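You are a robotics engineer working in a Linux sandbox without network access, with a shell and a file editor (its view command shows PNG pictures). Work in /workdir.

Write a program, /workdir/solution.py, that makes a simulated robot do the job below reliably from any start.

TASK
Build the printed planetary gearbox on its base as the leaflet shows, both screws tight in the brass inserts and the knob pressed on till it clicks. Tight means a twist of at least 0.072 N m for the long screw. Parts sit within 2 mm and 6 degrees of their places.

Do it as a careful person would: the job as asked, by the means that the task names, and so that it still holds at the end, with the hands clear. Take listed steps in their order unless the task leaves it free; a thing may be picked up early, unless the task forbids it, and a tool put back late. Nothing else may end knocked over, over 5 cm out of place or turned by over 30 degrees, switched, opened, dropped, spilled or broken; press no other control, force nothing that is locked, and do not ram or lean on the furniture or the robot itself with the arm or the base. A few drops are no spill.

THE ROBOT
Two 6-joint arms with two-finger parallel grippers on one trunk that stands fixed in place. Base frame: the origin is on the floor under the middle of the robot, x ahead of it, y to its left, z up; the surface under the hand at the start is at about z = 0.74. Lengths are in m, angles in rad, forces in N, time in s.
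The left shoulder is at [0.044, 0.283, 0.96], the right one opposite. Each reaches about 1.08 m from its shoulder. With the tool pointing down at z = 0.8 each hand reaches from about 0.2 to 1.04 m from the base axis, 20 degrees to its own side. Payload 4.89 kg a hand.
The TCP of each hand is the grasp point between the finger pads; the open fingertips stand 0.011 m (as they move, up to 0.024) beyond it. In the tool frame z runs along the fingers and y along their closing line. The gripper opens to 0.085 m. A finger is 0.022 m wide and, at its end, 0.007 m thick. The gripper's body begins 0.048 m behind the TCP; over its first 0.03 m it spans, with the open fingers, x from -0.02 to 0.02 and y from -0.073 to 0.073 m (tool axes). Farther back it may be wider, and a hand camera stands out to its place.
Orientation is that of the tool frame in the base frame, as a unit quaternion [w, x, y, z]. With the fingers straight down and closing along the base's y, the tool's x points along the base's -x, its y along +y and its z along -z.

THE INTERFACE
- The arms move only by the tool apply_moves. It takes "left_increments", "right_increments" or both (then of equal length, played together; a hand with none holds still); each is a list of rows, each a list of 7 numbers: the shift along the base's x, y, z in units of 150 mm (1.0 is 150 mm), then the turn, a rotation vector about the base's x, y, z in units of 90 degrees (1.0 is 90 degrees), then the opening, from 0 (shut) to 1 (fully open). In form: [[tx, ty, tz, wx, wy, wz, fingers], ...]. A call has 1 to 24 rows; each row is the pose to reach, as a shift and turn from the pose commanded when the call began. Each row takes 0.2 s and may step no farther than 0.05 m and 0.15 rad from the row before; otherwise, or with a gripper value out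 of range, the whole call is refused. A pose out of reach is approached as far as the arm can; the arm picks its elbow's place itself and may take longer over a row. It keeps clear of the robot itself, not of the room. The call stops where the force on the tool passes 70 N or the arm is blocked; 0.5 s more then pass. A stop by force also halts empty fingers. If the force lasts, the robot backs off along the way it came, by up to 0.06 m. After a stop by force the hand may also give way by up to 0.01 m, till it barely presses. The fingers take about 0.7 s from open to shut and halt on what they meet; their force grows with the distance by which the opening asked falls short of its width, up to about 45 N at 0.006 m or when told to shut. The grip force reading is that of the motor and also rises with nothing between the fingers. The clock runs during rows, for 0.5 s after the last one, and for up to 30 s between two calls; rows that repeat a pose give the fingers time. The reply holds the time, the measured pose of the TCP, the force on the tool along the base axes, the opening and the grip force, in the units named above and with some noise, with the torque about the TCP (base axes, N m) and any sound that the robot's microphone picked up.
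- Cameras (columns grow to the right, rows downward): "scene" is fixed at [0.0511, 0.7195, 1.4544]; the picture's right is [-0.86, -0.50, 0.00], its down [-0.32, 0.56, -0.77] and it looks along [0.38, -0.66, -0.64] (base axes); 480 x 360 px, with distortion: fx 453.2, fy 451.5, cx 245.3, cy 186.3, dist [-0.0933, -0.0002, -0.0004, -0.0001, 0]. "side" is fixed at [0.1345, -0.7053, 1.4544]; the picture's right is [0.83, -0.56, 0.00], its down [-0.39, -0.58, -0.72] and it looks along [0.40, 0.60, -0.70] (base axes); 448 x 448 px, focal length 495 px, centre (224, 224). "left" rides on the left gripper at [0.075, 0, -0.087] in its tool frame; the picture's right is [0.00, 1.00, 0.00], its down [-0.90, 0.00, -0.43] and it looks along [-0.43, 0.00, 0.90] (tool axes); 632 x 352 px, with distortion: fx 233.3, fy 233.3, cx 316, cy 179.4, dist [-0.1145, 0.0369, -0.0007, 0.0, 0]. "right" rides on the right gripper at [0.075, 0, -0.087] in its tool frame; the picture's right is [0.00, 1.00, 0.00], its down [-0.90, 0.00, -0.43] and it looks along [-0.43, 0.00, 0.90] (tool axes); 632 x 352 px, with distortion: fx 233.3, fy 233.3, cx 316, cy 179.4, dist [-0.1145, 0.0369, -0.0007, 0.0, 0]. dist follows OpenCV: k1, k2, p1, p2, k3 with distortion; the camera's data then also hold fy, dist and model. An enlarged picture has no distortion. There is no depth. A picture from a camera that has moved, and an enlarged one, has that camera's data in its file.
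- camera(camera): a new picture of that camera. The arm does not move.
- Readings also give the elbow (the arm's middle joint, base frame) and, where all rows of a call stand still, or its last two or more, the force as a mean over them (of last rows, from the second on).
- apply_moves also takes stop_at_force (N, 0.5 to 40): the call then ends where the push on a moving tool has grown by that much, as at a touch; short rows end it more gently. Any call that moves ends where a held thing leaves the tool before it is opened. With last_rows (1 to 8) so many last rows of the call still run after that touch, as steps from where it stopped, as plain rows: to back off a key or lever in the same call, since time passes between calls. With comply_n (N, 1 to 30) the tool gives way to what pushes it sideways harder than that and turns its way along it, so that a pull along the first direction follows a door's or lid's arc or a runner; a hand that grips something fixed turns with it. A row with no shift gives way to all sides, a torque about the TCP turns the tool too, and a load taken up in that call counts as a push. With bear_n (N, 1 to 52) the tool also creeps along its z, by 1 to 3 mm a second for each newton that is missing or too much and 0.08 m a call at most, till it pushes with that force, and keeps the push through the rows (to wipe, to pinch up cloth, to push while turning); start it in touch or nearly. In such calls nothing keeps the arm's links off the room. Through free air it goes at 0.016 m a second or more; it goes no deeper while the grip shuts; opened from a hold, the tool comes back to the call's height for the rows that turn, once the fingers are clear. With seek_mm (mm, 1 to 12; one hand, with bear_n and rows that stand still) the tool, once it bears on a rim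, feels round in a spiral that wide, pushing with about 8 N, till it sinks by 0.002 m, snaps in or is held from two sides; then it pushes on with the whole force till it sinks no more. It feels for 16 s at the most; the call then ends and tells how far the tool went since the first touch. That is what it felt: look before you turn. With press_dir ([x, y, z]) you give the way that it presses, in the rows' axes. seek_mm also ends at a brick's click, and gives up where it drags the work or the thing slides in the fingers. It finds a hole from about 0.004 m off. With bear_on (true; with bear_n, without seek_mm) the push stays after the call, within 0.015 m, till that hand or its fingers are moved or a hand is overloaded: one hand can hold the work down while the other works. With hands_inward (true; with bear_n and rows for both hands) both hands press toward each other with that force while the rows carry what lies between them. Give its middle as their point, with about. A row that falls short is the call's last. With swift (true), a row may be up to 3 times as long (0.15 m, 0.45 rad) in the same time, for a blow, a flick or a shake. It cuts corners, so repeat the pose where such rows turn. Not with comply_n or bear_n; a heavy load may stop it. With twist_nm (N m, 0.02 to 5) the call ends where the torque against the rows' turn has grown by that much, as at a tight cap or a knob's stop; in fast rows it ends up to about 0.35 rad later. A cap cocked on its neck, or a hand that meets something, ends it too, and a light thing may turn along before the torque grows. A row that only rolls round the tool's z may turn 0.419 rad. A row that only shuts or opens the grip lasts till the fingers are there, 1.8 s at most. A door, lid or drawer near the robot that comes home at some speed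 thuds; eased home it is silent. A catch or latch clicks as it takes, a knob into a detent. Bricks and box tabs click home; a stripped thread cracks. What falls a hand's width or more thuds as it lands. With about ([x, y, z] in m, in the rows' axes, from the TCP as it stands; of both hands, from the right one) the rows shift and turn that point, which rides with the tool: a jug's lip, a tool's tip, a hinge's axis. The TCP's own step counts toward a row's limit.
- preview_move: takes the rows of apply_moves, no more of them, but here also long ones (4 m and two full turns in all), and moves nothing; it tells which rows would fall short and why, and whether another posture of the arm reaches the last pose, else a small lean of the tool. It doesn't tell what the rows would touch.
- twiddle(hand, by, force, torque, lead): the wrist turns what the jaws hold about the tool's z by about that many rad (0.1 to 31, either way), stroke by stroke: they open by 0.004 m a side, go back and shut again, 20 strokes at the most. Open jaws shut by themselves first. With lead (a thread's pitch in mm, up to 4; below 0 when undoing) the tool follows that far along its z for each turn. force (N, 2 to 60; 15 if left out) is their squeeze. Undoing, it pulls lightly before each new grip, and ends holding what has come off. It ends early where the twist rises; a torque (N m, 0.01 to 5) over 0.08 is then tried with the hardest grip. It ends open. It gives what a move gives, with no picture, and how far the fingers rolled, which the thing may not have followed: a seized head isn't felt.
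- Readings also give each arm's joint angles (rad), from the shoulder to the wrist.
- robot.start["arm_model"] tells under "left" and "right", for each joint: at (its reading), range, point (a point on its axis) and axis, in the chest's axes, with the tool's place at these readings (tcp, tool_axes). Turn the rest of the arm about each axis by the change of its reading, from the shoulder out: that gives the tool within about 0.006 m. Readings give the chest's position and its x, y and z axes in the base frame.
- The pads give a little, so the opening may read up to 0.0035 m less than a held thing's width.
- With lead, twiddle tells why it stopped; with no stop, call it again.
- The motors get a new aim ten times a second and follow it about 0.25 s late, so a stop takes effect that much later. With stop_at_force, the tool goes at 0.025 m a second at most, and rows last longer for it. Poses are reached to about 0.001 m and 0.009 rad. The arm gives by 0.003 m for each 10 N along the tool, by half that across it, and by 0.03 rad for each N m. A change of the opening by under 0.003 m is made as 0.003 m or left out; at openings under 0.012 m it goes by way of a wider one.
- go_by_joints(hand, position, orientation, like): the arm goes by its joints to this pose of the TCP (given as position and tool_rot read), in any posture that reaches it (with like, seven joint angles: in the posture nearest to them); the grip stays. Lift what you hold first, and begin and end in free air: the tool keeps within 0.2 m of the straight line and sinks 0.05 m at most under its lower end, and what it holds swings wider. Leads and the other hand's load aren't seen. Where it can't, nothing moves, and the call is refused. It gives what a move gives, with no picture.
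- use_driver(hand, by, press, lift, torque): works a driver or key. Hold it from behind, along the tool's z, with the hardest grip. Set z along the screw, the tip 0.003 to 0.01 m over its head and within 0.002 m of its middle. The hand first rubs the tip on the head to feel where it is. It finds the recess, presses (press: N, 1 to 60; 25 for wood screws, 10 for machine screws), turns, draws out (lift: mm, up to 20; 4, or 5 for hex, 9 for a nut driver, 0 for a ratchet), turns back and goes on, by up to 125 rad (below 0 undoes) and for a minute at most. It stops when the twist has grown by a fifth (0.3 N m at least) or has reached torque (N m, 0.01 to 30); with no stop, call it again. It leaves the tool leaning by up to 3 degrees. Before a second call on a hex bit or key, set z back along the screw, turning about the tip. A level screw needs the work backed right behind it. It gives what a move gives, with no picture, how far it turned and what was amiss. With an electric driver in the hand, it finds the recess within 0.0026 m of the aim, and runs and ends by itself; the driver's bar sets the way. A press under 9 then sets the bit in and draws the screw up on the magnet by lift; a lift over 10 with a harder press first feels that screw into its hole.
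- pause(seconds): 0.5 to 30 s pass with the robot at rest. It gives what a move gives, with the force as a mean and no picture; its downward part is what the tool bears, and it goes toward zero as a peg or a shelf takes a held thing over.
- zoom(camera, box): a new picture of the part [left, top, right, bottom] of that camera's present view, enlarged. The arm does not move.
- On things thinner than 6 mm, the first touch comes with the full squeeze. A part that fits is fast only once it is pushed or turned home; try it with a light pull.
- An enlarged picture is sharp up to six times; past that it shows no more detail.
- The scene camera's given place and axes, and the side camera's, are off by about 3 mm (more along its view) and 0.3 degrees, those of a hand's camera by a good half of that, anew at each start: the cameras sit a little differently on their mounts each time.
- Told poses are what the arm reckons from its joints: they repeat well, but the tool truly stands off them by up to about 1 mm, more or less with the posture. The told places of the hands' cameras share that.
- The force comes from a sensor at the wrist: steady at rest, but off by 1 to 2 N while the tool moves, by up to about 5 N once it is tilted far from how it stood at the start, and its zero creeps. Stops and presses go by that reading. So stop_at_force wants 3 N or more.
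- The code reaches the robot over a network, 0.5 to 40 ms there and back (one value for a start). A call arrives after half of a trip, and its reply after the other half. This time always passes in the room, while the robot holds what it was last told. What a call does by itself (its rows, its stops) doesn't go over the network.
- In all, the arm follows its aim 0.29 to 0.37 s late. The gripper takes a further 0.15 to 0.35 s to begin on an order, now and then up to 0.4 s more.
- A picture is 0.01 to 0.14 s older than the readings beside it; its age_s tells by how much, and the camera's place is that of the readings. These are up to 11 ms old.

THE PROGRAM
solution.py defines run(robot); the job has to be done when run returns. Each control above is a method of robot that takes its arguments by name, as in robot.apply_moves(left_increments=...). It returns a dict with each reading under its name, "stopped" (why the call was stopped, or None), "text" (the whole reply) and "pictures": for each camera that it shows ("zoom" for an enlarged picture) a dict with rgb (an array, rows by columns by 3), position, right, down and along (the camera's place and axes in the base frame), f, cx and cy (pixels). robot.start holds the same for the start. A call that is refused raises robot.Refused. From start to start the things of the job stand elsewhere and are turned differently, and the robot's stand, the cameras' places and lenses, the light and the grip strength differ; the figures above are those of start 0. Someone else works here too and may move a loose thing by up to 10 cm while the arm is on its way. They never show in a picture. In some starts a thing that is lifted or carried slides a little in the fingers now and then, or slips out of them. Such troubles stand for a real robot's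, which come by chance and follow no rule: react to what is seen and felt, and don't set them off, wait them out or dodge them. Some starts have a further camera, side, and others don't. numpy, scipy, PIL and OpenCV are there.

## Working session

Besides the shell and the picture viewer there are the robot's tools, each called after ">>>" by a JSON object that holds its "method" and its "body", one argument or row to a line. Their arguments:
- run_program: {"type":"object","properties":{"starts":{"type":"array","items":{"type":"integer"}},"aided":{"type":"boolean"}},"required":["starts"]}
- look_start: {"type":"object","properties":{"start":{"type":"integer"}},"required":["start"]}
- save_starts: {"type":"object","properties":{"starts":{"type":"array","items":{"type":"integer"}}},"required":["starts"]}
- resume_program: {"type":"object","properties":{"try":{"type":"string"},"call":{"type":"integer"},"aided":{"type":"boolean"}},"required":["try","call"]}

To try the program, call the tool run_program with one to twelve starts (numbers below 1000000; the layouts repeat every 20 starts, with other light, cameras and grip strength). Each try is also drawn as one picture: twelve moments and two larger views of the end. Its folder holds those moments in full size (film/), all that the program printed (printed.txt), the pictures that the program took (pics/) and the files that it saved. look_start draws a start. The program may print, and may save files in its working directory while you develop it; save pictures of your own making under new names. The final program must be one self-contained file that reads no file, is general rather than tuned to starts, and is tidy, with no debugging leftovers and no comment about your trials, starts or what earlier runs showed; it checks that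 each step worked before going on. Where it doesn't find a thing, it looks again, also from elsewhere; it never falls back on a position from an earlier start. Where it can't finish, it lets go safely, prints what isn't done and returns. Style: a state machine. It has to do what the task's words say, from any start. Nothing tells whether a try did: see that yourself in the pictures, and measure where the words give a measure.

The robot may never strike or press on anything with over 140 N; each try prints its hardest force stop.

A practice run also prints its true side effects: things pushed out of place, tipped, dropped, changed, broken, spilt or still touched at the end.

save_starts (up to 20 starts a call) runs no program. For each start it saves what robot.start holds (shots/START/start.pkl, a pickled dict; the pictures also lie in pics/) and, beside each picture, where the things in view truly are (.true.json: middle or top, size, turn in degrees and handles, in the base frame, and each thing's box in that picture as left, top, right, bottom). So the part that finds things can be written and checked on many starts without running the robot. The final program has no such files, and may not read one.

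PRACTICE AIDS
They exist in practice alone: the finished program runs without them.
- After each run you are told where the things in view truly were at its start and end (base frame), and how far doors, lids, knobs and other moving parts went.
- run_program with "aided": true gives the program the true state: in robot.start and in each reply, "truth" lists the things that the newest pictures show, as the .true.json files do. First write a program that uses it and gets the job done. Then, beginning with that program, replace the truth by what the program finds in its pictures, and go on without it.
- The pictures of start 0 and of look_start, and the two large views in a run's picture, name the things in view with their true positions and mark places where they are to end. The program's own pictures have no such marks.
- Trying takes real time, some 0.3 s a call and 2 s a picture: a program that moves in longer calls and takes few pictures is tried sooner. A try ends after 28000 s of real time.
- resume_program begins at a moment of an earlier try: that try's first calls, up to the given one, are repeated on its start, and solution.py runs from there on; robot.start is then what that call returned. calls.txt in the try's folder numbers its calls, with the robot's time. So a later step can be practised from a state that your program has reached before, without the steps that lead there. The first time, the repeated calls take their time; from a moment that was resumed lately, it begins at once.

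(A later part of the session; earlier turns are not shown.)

```bash
cd /workdir; grep -B8 -A12 "out of the hand" /tmp/fake/023_start76/log.txt | cut -c1-160; grep -h "plan" /tmp/fake/*/log.txt | awk '{if ($10+0>3) print}' | cut -c1-140 | head -40
```

```text
      go<press             #61 l [ 496.17  -15.17  792.50] yaw  -15.2 tilt  0.0 err  -0.0  -0.0   0.0 F   0.0   0.0   0.0 w 21.0 
      bear<press           #62 l [ 496.17  -15.17  792.50] yaw  -15.2 tilt  0.0 err  -0.0  -0.0   0.0 F   0.0   0.0   0.0 w 21.0 
      go<press             #63 l [ 496.17  -15.17  827.50] yaw  -15.2 tilt  0.0 err   0.0   0.0   0.0 F   0.0   0.0   0.0 w 12.5 
== check [the bearing in the base] call 63 t=99 real 62 cpu 61
      go<rise              #64 l [ 496.17  -15.17  857.50] yaw  -15.2 tilt  0.0 err   0.0   0.0   0.0 F   0.0   0.0   0.0 w 12.5 
== choose [the output carrier] call 65 t=101 real 62 cpu 61
    plan left [ 546.26 -432.68  781.21] yaw  -48.4 tilt 21.5 part [ 546.10 -432.49  740.00] yaw   11.6 tilt  0.0
== pick [the output carrier] call 65 t=101 real 63 cpu 62
the output carrier: the place is out of the hand's reach
== recover [the output carrier] call 65 t=101 real 63 cpu 62
      set_fingers<back_off #68 l [ 496.17  -15.17  857.50] yaw  -15.2 tilt  0.0 err   0.0   0.0   0.0 F   0.0   0.0   0.0 w 52.0 
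      go<back_off          #69 l [ 496.17  -15.17  897.50] yaw  -15.2 tilt  0.0 err   0.0   0.0   0.0 F   0.0   0.0   0.0 w 52.0 
== choose [the output carrier] call 69 t=104 real 63 cpu 62
      go<park              #71 l [ 350.00  680.00 1150.00] yaw    0.0 tilt  0.0 err   0.0   0.0   0.0 F   0.0   0.0   0.0 w 52.0 
    plan right [ 541.70 -433.39  777.58] yaw   11.6 tilt 14.3 part [ 546.10 -432.49  740.00] yaw   11.6 tilt  0.0
== pick [the output carrier] call 71 t=110 real 65 cpu 64
      go<pick              #76 r [ 535.83 -434.60  801.06] yaw   11.6 tilt 14.3 err   0.0   0.0   0.0 F   0.0   0.0   0.0 w 52.0 
      go<pick              #77 r [ 541.70 -433.39  777.58] yaw   11.6 tilt 14.3 err   0.0   0.0   0.0 F   0.0   0.0   0.0 w 52.0 
      set_fingers<pick     #78 r [ 541.70 -433.39  777.58] yaw   11.6 tilt 14.3 err   0.0   0.0   0.0 F   0.0   0.0   0.0 w 39.0 
      go<rise              #79 r [ 541.70 -433.39  817.58] yaw   11.6 tilt 14.3 err   0.0   0.0   0.0 F   0.0   0.0   0.0 w 39.0 
== carry [the output carrier] call 80 t=124 real 66 cpu 65
    plan right [ 285.73 -361.95  777.48] yaw   11.3 tilt 14.3 part [ 284.64 -362.17  739.98] yaw   41.3 tilt  0.0
    plan left [ 258.64  309.15  771.78] yaw    6.0 tilt 14.3 part [ 261.22  309.42  740.66] yaw    6.0 tilt  0.0
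    plan right [ 236.19 -370.44  778.46] yaw   23.2 tilt 21.5 part [ 234.97 -370.96  740.34] yaw    8.2 tilt  0.0
    plan right [ 225.86 -286.04  788.23] yaw   15.0 tilt 14.3 part [ 225.43 -286.15  740.31] yaw   -0.0 tilt  0.0
    plan right [ 238.43 -343.09  781.21] yaw   13.5 tilt 21.5 part [ 238.67 -343.03  740.00] yaw   28.5 tilt  0.0
    plan right [ 292.13  209.30  772.76] yaw   45.0 tilt  7.2 part [ 296.74  213.91  746.00] yaw    0.0 tilt  0.0
    plan left [ 285.39 -167.89  769.89] yaw   93.2 tilt 44.6 part [ 286.90 -194.61  742.73] yaw  103.8 tilt 44.6
    plan right [ 288.30 -447.70  777.51] yaw   16.8 tilt 14.3 part [ 287.24 -448.02  740.00] yaw   31.8 tilt  0.0
    plan right [ 516.79 -131.97  786.85] yaw   15.0 tilt  7.2 part [ 510.85 -133.56  740.00] yaw   -0.0 tilt  0.0
    plan left [ 297.25 -196.57  776.97] yaw   15.1 tilt  5.2 part [ 318.96 -190.73  746.31] yaw  -85.0 tilt 48.2
    plan left [ 315.27  354.82  767.76] yaw  -15.0 tilt  7.2 part [ 316.64  354.45  740.00] yaw    0.0 tilt  0.0
    plan right [ 327.67  160.10  769.25] yaw   15.0 tilt  7.2 part [ 332.75  161.47  740.00] yaw    0.0 tilt  0.0
    plan right [ 552.30 -108.84  770.15] yaw    6.2 tilt  7.2 part [ 550.28 -109.06  750.00] yaw    6.2 tilt  0.0
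    plan left [ 653.86  186.44  789.01] yaw  -30.0 tilt  7.2 part [ 661.61  181.97  740.00] yaw   -0.0 tilt  0.0
    plan right [ 240.19 -367.68  778.12] yaw   22.5 tilt 21.5 part [ 238.96 -368.19  740.00] yaw    7.5 tilt  0.0
    plan right [ 227.05 -282.73  787.93] yaw   15.0 tilt 14.3 part [ 226.62 -282.85  740.00] yaw    0.0 tilt  0.0
    plan right [ 274.29 -453.35  776.59] yaw  -44.0 tilt 14.3 part [ 268.27 -447.54  740.00] yaw   61.0 tilt  0.0
    plan right [ 267.16 -282.36  777.48] yaw   23.6 tilt  7.2 part [ 268.49 -281.77  740.00] yaw   98.6 tilt  0.0
    plan left [ 244.82  250.66  767.76] yaw  -15.0 tilt  7.2 part [ 246.19  250.29  740.00] yaw   -0.0 tilt  0.0
    plan left [ 411.18   71.42  769.25] yaw    0.0 tilt  7.2 part [ 405.91   71.42  740.00] yaw   -0.0 tilt  0.0
    plan right [ 283.45 -360.94  777.51] yaw   10.6 tilt 14.3 part [ 282.36 -361.15  740.00] yaw   40.6 tilt  0.0
    plan left [ 256.07  309.73  771.12] yaw    6.2 tilt 14.3 part [ 258.65  310.01  740.00] yaw    6.2 tilt  0.0
    plan right [ 282.07 -423.10  787.93] yaw   15.0 tilt 14.3 part [ 281.64 -423.22  740.00] yaw   -0.0 tilt  0.0
    plan right [ 277.92 -283.76  775.50] yaw   15.0 tilt  7.2 part [ 281.88 -282.70  740.00] yaw   -0.0 tilt  0.0
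    plan right [ 250.73 -390.59  781.21] yaw   12.8 tilt 21.5 part [ 250.98 -390.53  740.00] yaw   -2.2 tilt  0.0
    plan right [ 321.16 -439.36  777.48] yaw   14.2 tilt  7.2 part [ 322.57 -439.00  740.00] yaw   74.2 tilt  0.0
    plan right [ 225.61 -298.78  785.95] yaw   30.0 tilt 14.3 part [ 218.51 -302.88  740.00] yaw    0.0 tilt  0.0
    plan right [ 268.88 -495.51  778.57] yaw    8.5 tilt 14.3 part [ 268.27 -495.60  740.00] yaw   38.5 tilt  0.0
    plan left [ 546.26 -432.68  781.21] yaw  -48.4 tilt 21.5 part [ 546.10 -432.49  740.00] yaw   11.6 tilt  0.0
    plan right [ 541.70 -433.39  777.58] yaw   11.6 tilt 14.3 part [ 546.10 -432.49  740.00] yaw   11.6 tilt  0.0
    plan right [ 230.98 -312.62  778.12] yaw   13.3 tilt 21.5 part [ 229.69 -312.92  740.00] yaw   28.3 tilt  0.0
    plan right [ 643.88 -354.94  778.50] yaw   24.2 tilt  7.2 part [ 645.43 -354.24  740.00] yaw   84.2 tilt  0.0
```

>>> {"method": "run_program", "body": {
  "starts": [80,81,82,83,84,85,86,87]
}}

```text
start 80: the program ran to its end; ended at 1220 s after 588 calls; force stops 0; side effects: none; picture: runs/028_start80/film.png
truly, at the start (base frame, m): gearbox base middle [0.396, -0.002, 0.755], turned -109.0 degrees; planet gear middle [0.419, 0.369, 0.746], turned -156.0 degrees; planet gear middle [0.328, 0.325, 0.746], turned -124.0 degrees; planet gear middle [0.216, 0.142, 0.746], turned -154.0 degrees; planet gear middle [0.554, -0.005, 0.746], turned -128.0 degrees; planet gear middle [0.492, -0.028, 0.746], turned -65.0 degrees; planet gear middle [0.237, -0.007, 0.746], turned 8.0 degrees; ball bearing middle [0.302, 0.107, 0.756], turned -90.0 degrees; ball bearing middle [0.358, 0.107, 0.756], turned -90.0 degrees; output carrier middle [0.256, -0.088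, 0.757], turned 56.0 degrees; middle carrier middle [0.532, -0.257, 0.756], turned -15.0 degrees; sun gear middle [0.454, -0.277, 0.761], turned -143.0 degrees; dowel pin middle [0.321, -0.17, 0.785], turned -81.0 degrees; dowel pin middle [0.326, -0.204, 0.785], turned -81.0 degrees; ring gear middle [0.454, 0.155, 0.752], turned 43.0 degrees; ring gear middle [0.516, 0.252, 0.752], turned -31.0 degrees
truly, at the end (base frame, m): gearbox base middle [0.396, -0.002, 0.755], turned -109.0 degrees; planet gear middle [0.419, 0.369, 0.746], turned -156.0 degrees; planet gear middle [0.328, 0.325, 0.746], turned -124.0 degrees; planet gear middle [0.216, 0.142, 0.746], turned -154.0 degrees; planet gear middle [0.469, 0.008, 0.746], turned -18.0 degrees; planet gear middle [0.47, -0.015, 0.746], turned 32.0 degrees; planet gear middle [0.237, -0.007, 0.746], turned 8.0 degrees; ball bearing middle [0.302, 0.107, 0.756], turned -90.0 degrees; ball bearing middle [0.358, 0.107, 0.756], turned -90.0 degrees; output carrier middle [0.256, -0.088, 0.757], turned 56.0 degrees; middle carrier middle [0.532, -0.257, 0.756], turned -15.0 degrees; sun gear middle [0.454, -0.277, 0.761], turned -143.0 degrees; dowel pin middle [0.337, -0.15, 0.742], turned 7.0 degrees; dowel pin middle [0.382, 0.026, 0.789], turned -87.0 degrees; ring gear middle [0.454, 0.155, 0.752], turned 43.0 degrees; ring gear middle [0.516, 0.252, 0.752], turned -31.0 degrees
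END index 6 calls 588 real 1800 cpu 301 mem 352

start 81: the program ran to its end; ended at 464 s after 187 calls; force stops 0; side effects: none; picture: runs/028_start81/film.png
truly, at the start (base frame, m): gearbox base middle [0.39, -0.07, 0.755], turned -90.0 degrees; planet gear middle [0.319, 0.028, 0.746], turned -18.0 degrees; planet gear middle [0.429, 0.105, 0.746], turned 45.0 degrees; planet gear middle [0.522, -0.063, 0.746], turned -59.0 degrees; planet gear middle [0.391, 0.033, 0.746], turned 33.0 degrees; planet gear middle [0.537, 0.251, 0.746], turned 150.0 degrees; planet gear middle [0.469, -0.079, 0.746], turned 107.0 degrees; ball bearing middle [0.302, 0.088, 0.756], turned -79.0 degrees; ball bearing middle [0.357, 0.099, 0.756], turned -79.0 degrees; output carrier middle [0.286, -0.184, 0.754], turned 108.0 degrees; middle carrier middle [0.287, -0.449, 0.756], turned 32.0 degrees; sun gear middle [0.51, -0.135, 0.761], turned 29.0 degrees; dowel pin middle [0.327, -0.224, 0.785], turned -88.0 degrees; dowel pin middle [0.329, -0.259, 0.785], turned -88.0 degrees; ring gear middle [0.276, -0.105, 0.752], turned -6.0 degrees; ring gear middle [0.443, 0.182, 0.752], turned 117.0 degrees
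truly, at the end (base frame, m): gearbox base middle [0.39, -0.07, 0.755], turned -90.0 degrees; planet gear middle [0.319, 0.028, 0.746], turned -18.0 degrees; planet gear middle [0.429, 0.105, 0.746], turned 45.0 degrees; planet gear middle [0.522, -0.063, 0.746], turned -59.0 degrees; planet gear middle [0.391, 0.033, 0.746], turned 33.0 degrees; planet gear middle [0.537, 0.251, 0.746], turned 150.0 degrees; planet gear middle [0.469, -0.079, 0.746], turned 107.0 degrees; ball bearing middle [0.39, -0.07, 0.769], turned -80.0 degrees; ball bearing middle [0.367, 0.05, 0.743], turned -79.0 degrees; output carrier middle [0.39, -0.07, 0.774], turned -83.0 degrees; middle carrier middle [0.287, -0.449, 0.756], turned 32.0 degrees; sun gear middle [0.51, -0.135, 0.761], turned 29.0 degrees; dowel pin middle [0.328, -0.225, 0.785], turned -89.0 degrees; dowel pin middle [0.329, -0.259, 0.785], turned -88.0 degrees; ring gear middle [0.276, -0.105, 0.752], turned -6.0 degrees; ring gear middle [0.443, 0.182, 0.752], turned 117.0 degrees
END index 2 calls 187 real 887 cpu 188 mem 318

start 82: the program ran to its end; ended at 426 s after 175 calls; force stops 0; side effects: none; picture: runs/028_start82/film.png
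truly, at the start (base frame, m): gearbox base middle [0.434, -0.063, 0.755], turned -88.0 degrees; planet gear middle [0.507, 0.213, 0.746], turned -85.0 degrees; planet gear middle [0.546, -0.03, 0.746], turned -20.0 degrees; planet gear middle [0.351, -0.083, 0.746], turned 0.0 degrees; planet gear middle [0.389, 0.114, 0.752], turned -167.0 degrees; planet gear middle [0.284, 0.005, 0.746], turned -84.0 degrees; planet gear middle [0.496, 0.263, 0.746], turned -11.0 degrees; ball bearing middle [0.355, 0.047, 0.756], turned -96.0 degrees; ball bearing middle [0.41, 0.04, 0.756], turned -96.0 degrees; output carrier middle [0.601, -0.045, 0.757], turned 56.0 degrees; middle carrier middle [0.303, -0.044, 0.756], turned 179.0 degrees; sun gear middle [0.435, -0.289, 0.761], turned -51.0 degrees; dowel pin middle [0.386, -0.171, 0.785], turned -90.0 degrees; dowel pin middle [0.387, -0.206, 0.785], turned -90.0 degrees; ring gear middle [0.545, 0.039, 0.752], turned 86.0 degrees; ring gear middle [0.306, 0.261, 0.752], turned -33.0 degrees
truly, at the end (base frame, m): gearbox base middle [0.434, -0.063, 0.755], turned -88.0 degrees; planet gear middle [0.507, 0.213, 0.746], turned -85.0 degrees; planet gear middle [0.546, -0.03, 0.746], turned -20.0 degrees; planet gear middle [0.35, -0.085, 0.746], turned 3.0 degrees; planet gear middle [0.389, 0.114, 0.752], turned -167.0 degrees; planet gear middle [0.284, 0.005, 0.746], turned -84.0 degrees; planet gear middle [0.496, 0.263, 0.746], turned -11.0 degrees; ball bearing middle [0.355, 0.047, 0.756], turned -96.0 degrees; ball bearing middle [0.41, 0.04, 0.756], turned -96.0 degrees; output carrier middle [0.601, -0.045, 0.757], turned 56.0 degrees; middle carrier middle [0.303, -0.044, 0.756], turned 179.0 degrees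; sun gear middle [0.435, -0.289, 0.761], turned -51.0 degrees; dowel pin middle [0.373, -0.09, 0.742], turned 24.0 degrees; dowel pin middle [0.411, -0.041, 0.789], turned -77.0 degrees; ring gear middle [0.545, 0.039, 0.752], turned 86.0 degrees; ring gear middle [0.306, 0.261, 0.752], turned -33.0 degrees
END index 6 calls 175 real 792 cpu 149 mem 279

start 83: the program ran to its end; ended at 313 s after 142 calls; force stops 0; side effects: none; picture: runs/028_start83/film.png
truly, at the start (base frame, m): gearbox base middle [0.538, 0.03, 0.755], turned -8.0 degrees; planet gear middle [0.567, 0.125, 0.746], turned 79.0 degrees; planet gear middle [0.457, 0.162, 0.746], turned -92.0 degrees; planet gear middle [0.44, 0.226, 0.746], turned -101.0 degrees; planet gear middle [0.456, 0.354, 0.746], turned 102.0 degrees; planet gear middle [0.315, 0.359, 0.746], turned -38.0 degrees; planet gear middle [0.422, 0.004, 0.746], turned -35.0 degrees; ball bearing middle [0.284, 0.145, 0.756], turned -98.0 degrees; ball bearing middle [0.34, 0.137, 0.756], turned -98.0 degrees; output carrier middle [0.476, -0.111, 0.757], turned 149.0 degrees; middle carrier middle [0.305, -0.191, 0.756], turned -81.0 degrees; sun gear middle [0.572, -0.218, 0.761], turned -151.0 degrees; dowel pin middle [0.388, -0.048, 0.785], turned -81.0 degrees; dowel pin middle [0.394, -0.083, 0.785], turned -81.0 degrees; ring gear middle [0.341, 0.025, 0.752], turned 11.0 degrees; ring gear middle [0.603, 0.344, 0.752], turned 167.0 degrees
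truly, at the end (base frame, m): gearbox base middle [0.538, 0.03, 0.755], turned -8.0 degrees; planet gear middle [0.567, 0.125, 0.746], turned 79.0 degrees; planet gear middle [0.457, 0.162, 0.746], turned -92.0 degrees; planet gear middle [0.44, 0.226, 0.746], turned -101.0 degrees; planet gear middle [0.456, 0.354, 0.746], turned 102.0 degrees; planet gear middle [0.315, 0.359, 0.746], turned -38.0 degrees; planet gear middle [0.422, 0.004, 0.746], turned -35.0 degrees; ball bearing middle [0.462, 0.065, 0.743], turned -89.0 degrees; ball bearing middle [0.538, 0.03, 0.769], turned -83.0 degrees; output carrier middle [0.538, 0.03, 0.774], turned 58.0 degrees; middle carrier middle [0.305, -0.191, 0.756], turned -81.0 degrees; sun gear middle [0.572, -0.218, 0.761], turned -151.0 degrees; dowel pin middle [0.388, -0.048, 0.785], turned -81.0 degrees; dowel pin middle [0.394, -0.083, 0.785], turned -81.0 degrees; ring gear middle [0.341, 0.025, 0.752], turned 11.0 degrees; ring gear middle [0.603, 0.344, 0.752], turned 167.0 degrees
END index 2 calls 142 real 622 cpu 93 mem 282

start 84: the program ran to its end; ended at 409 s after 165 calls; force stops 0; side effects: none; picture: runs/028_start84/film.png
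truly, at the start (base frame, m): gearbox base middle [0.411, -0.112, 0.755], turned -105.0 degrees; planet gear middle [0.283, 0.167, 0.746], turned -50.0 degrees; planet gear middle [0.25, 0.116, 0.746], turned -132.0 degrees; planet gear middle [0.226, -0.17, 0.746], turned -67.0 degrees; planet gear middle [0.254, 0.019, 0.746], turned 42.0 degrees; planet gear middle [0.216, -0.042, 0.746], turned 132.0 degrees; planet gear middle [0.525, -0.158, 0.746], turned -52.0 degrees; ball bearing middle [0.338, -0.004, 0.756], turned -89.0 degrees; ball bearing middle [0.394, -0.003, 0.756], turned -89.0 degrees; output carrier middle [0.309, -0.161, 0.757], turned 171.0 degrees; middle carrier middle [0.285, -0.085, 0.756], turned 8.0 degrees; sun gear middle [0.421, -0.334, 0.761], turned -167.0 degrees; dowel pin middle [0.36, -0.25, 0.785], turned -90.0 degrees; dowel pin middle [0.36, -0.285, 0.785], turned -90.0 degrees; ring gear middle [0.491, 0.026, 0.752], turned 62.0 degrees; ring gear middle [0.453, 0.199, 0.752], turned -16.0 degrees
truly, at the end (base frame, m): gearbox base middle [0.411, -0.112, 0.755], turned -105.0 degrees; planet gear middle [0.283, 0.167, 0.746], turned -50.0 degrees; planet gear middle [0.25, 0.116, 0.746], turned -132.0 degrees; planet gear middle [0.226, -0.17, 0.746], turned -67.0 degrees; planet gear middle [0.254, 0.019, 0.746], turned 42.0 degrees; planet gear middle [0.216, -0.042, 0.746], turned 132.0 degrees; planet gear middle [0.525, -0.158, 0.746], turned -52.0 degrees; ball bearing middle [0.338, -0.005, 0.756], turned -94.0 degrees; ball bearing middle [0.411, -0.112, 0.769], turned -89.0 degrees; output carrier middle [0.411, -0.112, 0.774], turned -53.0 degrees; middle carrier middle [0.285, -0.085, 0.756], turned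 8.0 degrees; sun gear middle [0.421, -0.334, 0.761], turned -167.0 degrees; dowel pin middle [0.36, -0.25, 0.785], turned -90.0 degrees; dowel pin middle [0.36, -0.285, 0.785], turned -90.0 degrees; ring gear middle [0.491, 0.026, 0.752], turned 62.0 degrees; ring gear middle [0.453, 0.199, 0.752], turned -16.0 degrees
END index 2 calls 165 real 845 cpu 174 mem 328

start 85: the program ran to its end; ended at 385 s after 188 calls; force stops 0; side effects: none; picture: runs/028_start85/film.png
truly, at the start (base frame, m): gearbox base middle [0.455, 0.003, 0.755], turned -89.0 degrees; planet gear middle [0.335, 0.163, 0.749], turned 27.0 degrees; planet gear middle [0.496, 0.094, 0.746], turned -120.0 degrees; planet gear middle [0.358, -0.041, 0.746], turned -14.0 degrees; planet gear middle [0.483, 0.282, 0.746], turned 177.0 degrees; planet gear middle [0.518, 0.133, 0.746], turned 100.0 degrees; planet gear middle [0.506, 0.219, 0.746], turned 171.0 degrees; ball bearing middle [0.372, 0.134, 0.756], turned -74.0 degrees; ball bearing middle [0.426, 0.149, 0.756], turned -74.0 degrees; output carrier middle [0.367, -0.339, 0.757], turned -86.0 degrees; middle carrier middle [0.284, -0.097, 0.756], turned -66.0 degrees; sun gear middle [0.284, 0.023, 0.761], turned -41.0 degrees; ring gear middle [0.556, -0.024, 0.752], turned -73.0 degrees; ring gear middle [0.607, 0.287, 0.752], turned 70.0 degrees; gearbox cover middle [0.549, -0.108, 0.754], turned -84.0 degrees; input knob middle [0.55, -0.199, 0.751], turned 143.0 degrees
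truly, at the end (base frame, m): gearbox base middle [0.455, 0.003, 0.755], turned -89.0 degrees; planet gear middle [0.335, 0.163, 0.749], turned 27.0 degrees; planet gear middle [0.496, 0.094, 0.746], turned -120.0 degrees; planet gear middle [0.353, -0.035, 0.746], turned -20.0 degrees; planet gear middle [0.483, 0.282, 0.746], turned 177.0 degrees; planet gear middle [0.518, 0.133, 0.746], turned 100.0 degrees; planet gear middle [0.506, 0.219, 0.746], turned 171.0 degrees; ball bearing middle [0.372, 0.134, 0.756], turned -74.0 degrees; ball bearing middle [0.426, 0.149, 0.756], turned -74.0 degrees; output carrier middle [0.367, -0.339, 0.757], turned -86.0 degrees; middle carrier middle [0.284, -0.097, 0.756], turned -66.0 degrees; sun gear middle [0.284, 0.023, 0.761], turned -41.0 degrees; dowel pin middle [0.478, -0.019, 0.789], turned 95.0 degrees; dowel pin middle [0.433, 0.025, 0.789], turned -74.0 degrees; ring gear middle [0.556, -0.024, 0.752], turned -73.0 degrees; ring gear middle [0.607, 0.287, 0.752], turned 70.0 degrees
END index 7 calls 188 real 657 cpu 95 mem 341

start 86: the program ran to its end; ended at 1187 s after 341 calls; force stops 0; side effects: none; picture: runs/028_start86/film.png
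truly, at the start (base frame, m): gearbox base middle [0.362, -0.124, 0.755], turned -102.0 degrees; planet gear middle [0.471, 0.17, 0.746], turned 94.0 degrees; planet gear middle [0.433, 0.105, 0.746], turned 26.0 degrees; planet gear middle [0.216, -0.024, 0.746], turned 170.0 degrees; planet gear middle [0.233, -0.179, 0.746], turned -119.0 degrees; planet gear middle [0.297, 0.215, 0.746], turned -87.0 degrees; planet gear middle [0.342, 0.133, 0.752], turned -134.0 degrees; ball bearing middle [0.313, -0.013, 0.756], turned -88.0 degrees; ball bearing middle [0.369, -0.011, 0.756], turned -88.0 degrees; output carrier middle [0.239, -0.342, 0.757], turned 28.0 degrees; middle carrier middle [0.446, -0.001, 0.756], turned 1.0 degrees; sun gear middle [0.491, -0.2, 0.761], turned 78.0 degrees; dowel pin middle [0.363, -0.286, 0.785], turned -85.0 degrees; dowel pin middle [0.366, -0.321, 0.785], turned -85.0 degrees; ring gear middle [0.55, -0.131, 0.752], turned 102.0 degrees; ring gear middle [0.526, 0.047, 0.752], turned -99.0 degrees
truly, at the end (base frame, m): gearbox base middle [0.362, -0.124, 0.755], turned -102.0 degrees; planet gear middle [0.471, 0.17, 0.746], turned 94.0 degrees; planet gear middle [0.433, 0.105, 0.746], turned 26.0 degrees; planet gear middle [0.216, -0.024, 0.746], turned 170.0 degrees; planet gear middle [0.233, -0.179, 0.746], turned -119.0 degrees; planet gear middle [0.342, 0.133, 0.752], turned -134.0 degrees; ball bearing middle [0.362, -0.124, 0.769], turned -92.0 degrees; ball bearing middle [0.366, -0.068, 0.753], turned -90.0 degrees; output carrier middle [0.197, -0.292, 0.759], turned -161.0 degrees; middle carrier middle [0.446, -0.001, 0.756], turned 1.0 degrees; sun gear middle [0.491, -0.2, 0.761], turned 78.0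 degrees; dowel pin middle [0.363, -0.286, 0.785], turned -85.0 degrees; dowel pin middle [0.366, -0.321, 0.785], turned -85.0 degrees; ring gear middle [0.55, -0.131, 0.752], turned 102.0 degrees; ring gear middle [0.526, 0.047, 0.752], turned -99.0 degrees; gearbox cover middle [0.478, -0.284, 0.754], turned -57.0 degrees
END index 1 calls 341 real 2066 cpu 777 mem 346

start 87: the program ran to its end; ended at 496 s after 221 calls; force stops 0; side effects: none; picture: runs/028_start87/film.png
truly, at the start (base frame, m): gearbox base middle [0.429, -0.065, 0.755], turned -75.0 degrees; planet gear middle [0.336, -0.129, 0.746], turned 159.0 degrees; planet gear middle [0.413, 0.281, 0.746], turned 53.0 degrees; planet gear middle [0.635, -0.021, 0.746], turned 70.0 degrees; planet gear middle [0.55, 0.265, 0.746], turned 102.0 degrees; planet gear middle [0.512, 0.138, 0.746], turned 25.0 degrees; planet gear middle [0.32, -0.016, 0.746], turned -96.0 degrees; ball bearing middle [0.338, 0.056, 0.756], turned -93.0 degrees; ball bearing middle [0.394, 0.053, 0.756], turned -93.0 degrees; output carrier middle [0.577, 0.007, 0.757], turned 174.0 degrees; middle carrier middle [0.278, -0.099, 0.756], turned -8.0 degrees; sun gear middle [0.572, -0.106, 0.761], turned 6.0 degrees; dowel pin middle [0.41, -0.186, 0.785], turned -85.0 degrees; dowel pin middle [0.413, -0.221, 0.785], turned -85.0 degrees; ring gear middle [0.492, 0.061, 0.752], turned -83.0 degrees; ring gear middle [0.471, 0.195, 0.752], turned -86.0 degrees
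truly, at the end (base frame, m): gearbox base middle [0.429, -0.065, 0.755], turned -75.0 degrees; planet gear middle [0.336, -0.129, 0.746], turned 159.0 degrees; planet gear middle [0.413, 0.281, 0.746], turned 53.0 degrees; planet gear middle [0.635, -0.021, 0.746], turned 70.0 degrees; planet gear middle [0.55, 0.265, 0.746], turned 102.0 degrees; planet gear middle [0.512, 0.138, 0.746], turned 25.0 degrees; planet gear middle [0.32, -0.016, 0.746], turned -96.0 degrees; ball bearing middle [0.338, 0.056, 0.756], turned -93.0 degrees; ball bearing middle [0.394, 0.053, 0.756], turned -93.0 degrees; output carrier middle [0.577, 0.007, 0.757], turned 174.0 degrees; middle carrier middle [0.278, -0.099, 0.756], turned -8.0 degrees; sun gear middle [0.572, -0.106, 0.761], turned 6.0 degrees; dowel pin middle [0.457, -0.08, 0.789], turned 60.0 degrees; dowel pin middle [0.402, -0.049, 0.789], turned -90.0 degrees; ring gear middle [0.492, 0.061, 0.752], turned -83.0 degrees; ring gear middle [0.471, 0.195, 0.752], turned -86.0 degrees
END index 7 calls 221 real 892 cpu 145 mem 355
```

```bash
cd /workdir && wc -l src/*.py && ls runs | tail -20 && nproc && free -g
```

```text
    89 src/a_head.py
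   114 src/b_shape.py
   103 src/c_kinds.py
   337 src/d_view.py
   121 src/e_survey.py
   234 src/f_hand.py
   140 src/g_room.py
    40 src/h_steps.py
   255 src/i_bench.py
   545 src/j_build.py
  1978 total
023_start77
023_start78
023_start79
024_start74
025_start74
026_start74
027_start51
027_start69
027_start74
027_start75
027_start76
027_start79
028_start80
028_start81
028_start82
028_start83
028_start84
028_start85
028_start86
028_start87
2
               total        used        free      shared  buff/cache   available
Mem:               3           0           2           0           0           3
Swap:              0           0           0
```

```bash
cd /workdir && cat src/a_head.py src/b_shape.py src/c_kinds.py
```

```text
"""Builds the printed planetary gearbox on its base, in the order of the leaflet.

Things are found by their colours in a survey of the table and then measured by fitting
their edges in enlarged pictures. A state machine takes each part through
FIND, PICK, CARRY, FIT and CHECK, and goes back to an earlier state where one fails.
"""
import itertools
from typing import NamedTuple

import cv2
import numpy as np
from scipy.optimize import least_squares
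from scipy.spatial.transform import Rotation

MM = 0.001
TABLE = 0.74
UP = np.array([0.0, 0.0, 1.0])


# ---------------------------------------------------------------- poses

def turn(vector):
    return Rotation.from_rotvec(vector).as_matrix()


def turn_vector(matrix):
    return Rotation.from_matrix(matrix[:3, :3]).as_rotvec()


def pose(position=(0, 0, 0), rotation=np.eye(3)):
    matrix = np.eye(4)
    matrix[:3, :3], matrix[:3, 3] = rotation, position
    return matrix


def spin(angle):
    return pose(rotation=turn(UP * angle))


def lean(angle):
    return pose(rotation=turn([0, angle, 0]))


def shift(x=0.0, y=0.0, z=0.0):
    return pose((x, y, z))


def inverse(matrix):
    return np.linalg.inv(matrix)


def carry(matrix, points):
    return np.asarray(points) @ matrix[:3, :3].T + matrix[:3, 3]


def unit(vectors):
    return vectors / (np.linalg.norm(vectors, axis=-1, keepdims=True) + 1e-12)


def wrap(angle, period=2 * np.pi):
    return (angle + period / 2) % period - period / 2


def swing(axis):
    """The shortest turn that takes the vertical to this axis, as a rotation vector."""
    side = np.cross(UP, axis)
    if np.linalg.norm(side) < 1e-9:
        side = np.array([1e-9, 0, 0])
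    return unit(side) * np.arccos(np.clip(axis[2], -1, 1))


def tilt_of(matrix):
    return np.arccos(np.clip(matrix[2, 2], -1, 1))


def yaw_of(matrix):
    level = turn(-swing(matrix[:3, 2])) @ matrix[:3, :3]
    return np.arctan2(level[1, 0], level[0, 0])


def upright(matrix):
    return pose(matrix[:3, 3]) @ spin(yaw_of(matrix))


def apart(a, b):
    """The level distance between two poses."""
    return np.linalg.norm(a[:2, 3] - b[:2, 3])


# ---------------------------------------------------------------- shapes

# How the inside of an edge differs from its outside, as weights on red, green and blue.
ANY = (0, 0, 0)
DARKER = (-0.33, -0.33, -0.33)
LIGHTER = (0.33, 0.33, 0.33)
YELLOWER = (0.6, 0.2, -0.8)
REDDER = (0.7, -0.7, 0)


class Shape:
    """The edges that a thing shows and the solids that it fills. Sizes are given in mm."""

    def __init__(self):
        self.lines = np.zeros((0, 12))  # point, tangent, outward direction, look
        self.sides = []                 # cylinders whose outline depends on the view
        self.solids = []                # middle, half sizes, whether round

    def _add(self, points, tangents, outward, look):
        rows = np.hstack(np.broadcast_arrays(points * MM, tangents, outward, np.array(look, float)))
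        self.lines = np.vstack([self.lines, rows])
        return self

    def rim(self, radius, z, look=ANY, at=((0, 0),)):
        count = int(np.clip(4 * radius + 6, 12, 56))
        angle = (np.arange(count) + 0.5) * 2 * np.pi / count
        out = np.column_stack([np.cos(angle), np.sin(angle), 0 * angle])
        for x, y in at:
            self._add(out * radius + (x, y, z), np.cross(UP, out), out, look)
        return self

    def outline(self, half_x, half_y, z, look=ANY, at=(0, 0)):
        half = np.array([half_x, half_y, 0])
        for out in np.array([[1.0, 0, 0], [-1, 0, 0], [0, 1, 0], [0, -1, 0]]):
            along = np.cross(UP, out)
            length = abs(along @ half) - min(4, min(half_x, half_y) / 3)
            steps = np.linspace(-length, length, int(np.clip(length / 2, 4, 14)))[:, None]
            self._add(out * half + along * steps + (*at, z), along, out, look)
        return self

    def panel(self, x, half_y, low, high, look):
        """A rectangle on an upright face."""
        flat = Shape().outline((high - low) / 2, half_y, x, look, ((low + high) / 2, 0))
        self.lines = np.vstack([self.lines, flat.lines[:, [2, 1, 0, 5, 4, 3, 8, 7, 6, 9, 10, 11]]])
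        return self

    def cylinder(self, radius, low, high, look=None, at=((0, 0),)):
        for x, y in at:
            middle = np.array([x, y, (low + high) / 2]) * MM
            half = np.array([radius, radius, (high - low) / 2]) * MM
            self.solids.append((middle, half, True))
            if look is not None:
                self.sides.append((middle, half, look))
        return self

    def box(self, half_x, half_y, low, high, at=(0, 0)):
        self.solids.append((np.array([*at, (low + high) / 2]) * MM,
                            np.array([half_x, half_y, (high - low) / 2]) * MM, False))
        return self

    def plus(self, other, offset):
        """This shape joined with another one that is shifted by the offset (m)."""
        both = Shape()
        both.lines = np.vstack([self.lines, other.lines + np.r_[offset, np.zeros(9)]])
        both.sides = self.sides + [(middle + offset, *rest) for middle, *rest in other.sides]
        both.solids = self.solids + [(middle + offset, *rest) for middle, *rest in other.solids]
        return both

    def above(self, height):
        """This shape without the edges that lie lower than a height (m)."""
        upper = self.plus(Shape(), np.zeros(3))
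        upper.lines = self.lines[self.lines[:, 2] >= height]
        return upper

    def edges(self, eye):
        """The edge rows that can be seen from a point given in the shape's frame."""
        rows = [self.lines]
        for middle, half, look in self.sides:
            sight = (eye - middle) * (1, 1, 0)
            if np.linalg.norm(sight) < half[0] + 0.15 * abs(eye[2] - middle[2]):
                continue
            steps = np.linspace(-1, 1, int(np.clip(half[2] / MM, 3, 14))) * (half[2] - 1.2 * MM)
            angle = np.arccos(half[0] / np.linalg.norm(sight))
            for side in (-angle, angle):
                out = turn(UP * side) @ unit(sight)
                points = middle + out * half[0] + steps[:, None] * UP
                rows.append(np.hstack(np.broadcast_arrays(points, UP, out, np.array(look, float))))
        rows = np.vstack(rows)
        return rows[~self.hides(rows[:, :3], eye)]

    def hides(self, points, eye, grow=-0.2 * MM):
        hidden = np.zeros(len(points), bool)
        ray = eye - points + 1e-12
        for middle, half, is_round in self.solids:
            start, half = points - middle, half + grow
            ends = np.sort([(-half - start) / ray, (half - start) / ray], axis=0)
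            if is_round:
                a, b = (ray[:, :2] ** 2).sum(1), (ray[:, :2] * start[:, :2]).sum(1)
                square = b * b - a * ((start[:, :2] ** 2).sum(1) - half[0] ** 2)
                root = np.sqrt(np.maximum(square, 0))
                ends[:, :, 0] = ends[:, :, 1] = (-b - root) / a, (-b + root) / a
            hidden |= np.maximum(ends[0].max(1), 0) < np.minimum(ends[1].min(1), 1)
        return hidden

    def hulls(self):
        """Points that span each solid."""
        angle = np.arange(12) * np.pi / 6
        disc = np.column_stack([np.cos(angle), np.sin(angle)])
        square = np.array([[1, 1], [1, -1], [-1, -1], [-1, 1]])
        return [middle + half * np.array([(x, y, z) for z in (-1, 1)
                                          for x, y in (disc if is_round else square)])
                for middle, half, is_round in self.solids]


# ---------------------------------------------------------------- the things of the kit

PINS = [(15 * np.cos(a), 15 * np.sin(a)) for a in np.arange(3) * 2 * np.pi / 3]
INSERTS = [(-22.5, 22.5), (22.5, -22.5)]
DOWEL_HOLES = [(22.5, 22.5), (-22.5, -22.5)]
CORNERS = INSERTS + DOWEL_HOLES
RACK_SLOTS = [-52.5, -17.5, 17.5, 52.5]
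BOARD_PEGS = [(x, y) for x in (-20, 22, 64) for y in (-28, 28)]


class Kind:
    """A sort of thing. Its frame has the origin at its lower end and z up, as it is built in. Sizes in mm.

    mark: height and rings (colour, inner and outer radius, weight) by which it is spotted
    period: the turn after which it looks the same, 0 if it is round
    width, middle: size and height of the section that is gripped; tips: where the fingertips reach to
    rests: tilt (degrees) and height of the ground under it, for the ways in which it is laid out
    falls: tilts at which it may lie after a fall
    sure: the share of its edges that must agree with a picture
    teeth: the height of a gear's upper face
    """

    def __init__(self, name, shape, mark=None, period=0.0, width=0.0, middle=0.0, tips=0.0,
                 rests=((0, 0),), falls=(), either_way=False, sure=0.5, teeth=0.0):
        self.name, self.shape, self.mark, self.period = name, shape, mark, period
        self.width, self.middle, self.tips = width * MM, UP * middle * MM, tips * MM
        self.rests, self.falls, self.either_way, self.sure, self.teeth = rests, falls, either_way, sure, teeth
        self.hull = np.vstack(shape.hulls())
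        self.height = self.hull[:, 2].max()
        self.size = np.ptp(self.hull, axis=0).max()
        self.stands = self.height < 0.05


def carrier(stem, low):
    shape = Shape().cylinder(stem, 0, low).cylinder(20, low + 0.65, low + 7.35, ANY)
    shape.rim(20, low + 7.35).rim(20, low + 0.65).cylinder(2.45, low + 8, low + 17.7, ANY, PINS)
    return shape.rim(1.55, low + 19, ANY, PINS).rim(2.45, low + 17.7, ANY, PINS)


def square(high):
    shape = Shape().box(29.05, 29.05, 0, high).outline(29.05, 29.05, high).outline(29.05, 29.05, 0)
    return shape.rim(2.72, high, DARKER, CORNERS).rim(2.72, 0, DARKER, CORNERS)


BASE = Kind("base", Shape().box(60, 45, 0, 10).box(29, 29, 10, 30)
            .rim(3.2, 10, DARKER, [(x, y) for x in (-50, 50) for y in (-35, 35)])
            .outline(29.05, 29.05, 30).rim(11.12, 30, DARKER).rim(4.5, 30, YELLOWER, INSERTS)
            .rim(2.26, 30, DARKER, INSERTS).rim(2.6, 30, DARKER, DOWEL_HOLES),
            (30, [("grey", 13, 26, 0.6), ("table", 30, 42, -1), ("light", 13, 20, 0.6), ("light", 0, 9, -0.6)]),
            np.pi, sure=0.3)
BEARING = Kind("bearing", Shape().cylinder(11, 0, 7, ANY).rim(3.97, 7).rim(5.97, 7, LIGHTER).rim(9.38, 7, DARKER)
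               .rim(11, 7).rim(11, 0).rim(3.97, 0).rim(5.97, 0, LIGHTER).rim(9.38, 0, DARKER),
               (20, [("dim", 6.5, 9, 1), ("dim", 12, 16, -1), ("dim", 3.5, 5.5, -0.3)]),
               width=22, middle=5, tips=2.5, rests=[(0, 13), (0, 0), (0, 6)], falls=(18, 35, 65, 90),
               either_way=True)
OUTPUT_CARRIER = Kind("output carrier", carrier(3.95, 16), (22, [("red", 0, 14, 1)]), 2 * np.pi / 3,
                      width=40, middle=20, tips=15.5, rests=[(0, 0), (45, 0)], falls=(25, 90, 120, 180), sure=0.4)
MIDDLE_CARRIER = Kind("middle carrier", carrier(8.6, 13), (20, [("teal", 0, 14, 1)]), 2 * np.pi / 3,
                      width=40, middle=17, tips=14.5, rests=[(0, 0), (49, 0)], falls=(25, 90, 120, 180), sure=0.4)
PLANET = Kind("planet", Shape().cylinder(6, 0, 12).cylinder(8.5, 2, 10, YELLOWER).rim(2.59, 12, DARKER)
              .rim(6.03, 12, LIGHTER).rim(2.59, 0, DARKER).rim(6.03, 0, LIGHTER),
              (13, [("yellow", 3, 7, 1), ("yellow", 12, 16, -1)]),
              width=17, middle=7, tips=3, rests=[(0, 0), (0, 6)], falls=(15, 30, 50, 70, 90),
              either_way=True, teeth=12)
RING = Kind("ring", square(24).rim(23.9, 24, DARKER).rim(23.9, 0, DARKER),
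            (24, [("orange", 25, 29, 1), ("orange", 38, 44, -1)]), np.pi / 2,
            width=58, middle=15, tips=8, falls=(12, 30, 90), either_way=True)
SUN = Kind("sun gear", Shape().cylinder(8.6, 0, 10).cylinder(3.95, 13, 40.7, ANY).rim(2.8, 42)
           .rim(3.95, 40.7).rim(5.9, 11.6),
           (11, [("pale", 0, 7, 1), ("table", 13, 18, 0.7), ("all", 13, 18, -0.7)]),
           width=8, middle=30, tips=20, falls=(25, 70, 85, 98), sure=0.35, teeth=12)
COVER = Kind("cover", square(8).rim(11.16, 8, DARKER).rim(4.4, 4).rim(4.4, 0),
             (18, [("grey", 12, 26, 1), ("table", 38, 44, 0.3), ("all", 38, 44, -0.3)]), np.pi / 2,
             width=58, middle=4, tips=0.8, rests=[(0, 10), (0, 0)], falls=(12, 28, 180))
KNOB = Kind("knob", Shape().cylinder(9, 0, 11).cylinder(17, 11.1, 21.05, DARKER).rim(17, 21.05, DARKER)
            .rim(17, 11.1, DARKER),
            (20, [("black", 0, 14, 1), ("black", 21, 26, -1)]),
            width=34, middle=16, tips=10.5, falls=(25, 54, 90, 180), sure=0.35)
DOWEL = Kind("dowel", Shape().cylinder(2.5, 1.5, 76.5, ANY).cylinder(1.4, 0, 78).rim(2.5, 1.5).rim(2.5, 76.5)
             .rim(1.4, 0).rim(1.4, 78),
             width=5, middle=65, tips=52, rests=[(0, 6), (0, 10)], either_way=True, sure=0.4)
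SCREW_HEAD = (Shape().cylinder(4.5, 61, 64, ANY).cylinder(3.6, 64, 65).rim(4.5, 61).rim(4.5, 64)
              .rim(3.6, 65).rim(2.75, 65))
SCREW = Kind("screw", SCREW_HEAD.plus(Shape().cylinder(2.6, 0, 61, ANY).rim(2.5, 0), 0 * UP),
             width=9, middle=62.5, tips=58, rests=[(0, 6), (0, 29)], sure=0.35)
DRIVER = Kind("driver", Shape().box(21, 21, 123, 222).box(16, 16, 222, 226).cylinder(12, 98, 123)
              .cylinder(3.45, 30, 98, ANY).cylinder(3.05, 13.6, 30, ANY).cylinder(1.5, 9, 13.6).rim(3.05, 13.6)
              .outline(5.1, 1.15, 226, LIGHTER).outline(1.15, 5.1, 226, LIGHTER)
              .panel(21.1, 12.9, 130.6, 195.9, DARKER).panel(-21.1, 12.9, 130.6, 195.9, DARKER),
              (135, [("blue", 0, 20, 1)]), np.pi, width=42, middle=200, tips=180, sure=0.4)
BLOCK = Kind("block", Shape().box(52.5, 35, 0, 70).outline(52.5, 35, 70).outline(52.5, 35, 0, REDDER)
             .rim(5, 70, DARKER), period=np.pi, sure=0.3)
RACK = Kind("rack", Shape().box(67.5, 12, 0, 36).outline(67.5, 12.1, 36, LIGHTER)
            .box(27, 22, 0, 22, (-40.4, -50)).outline(27, 22, 22, LIGHTER, (-40.4, -50))
            .rim(4, 22, DARKER, [(-40.4, -50)]).box(50, 23, 0, 12, (38, -50))
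            .rim(9.05, 12, DARKER, [(12.5, -50), (62.5, -50)]).box(79, 45, 0, 6, (9, -30)),
            (22, [("light", 0, 3, -0.6), ("light", 6, 10, 0.6), ("wood", 7, 18, 0.6), ("all", 7, 18, -0.6)],
             (-40.4, -50)), 2 * np.pi)
BOARD = Kind("board", Shape().box(85, 50, 0, 6).outline(85, 50, 6, REDDER)
             .cylinder(2.5, 6, 14, at=BOARD_PEGS).cylinder(8, 6, 13, at=[(-62, -28), (-62, 28)])
             .cylinder(3.5, 13, 18, at=[(-62, -28), (-62, 28)]), period=2 * np.pi, sure=0.3)
```

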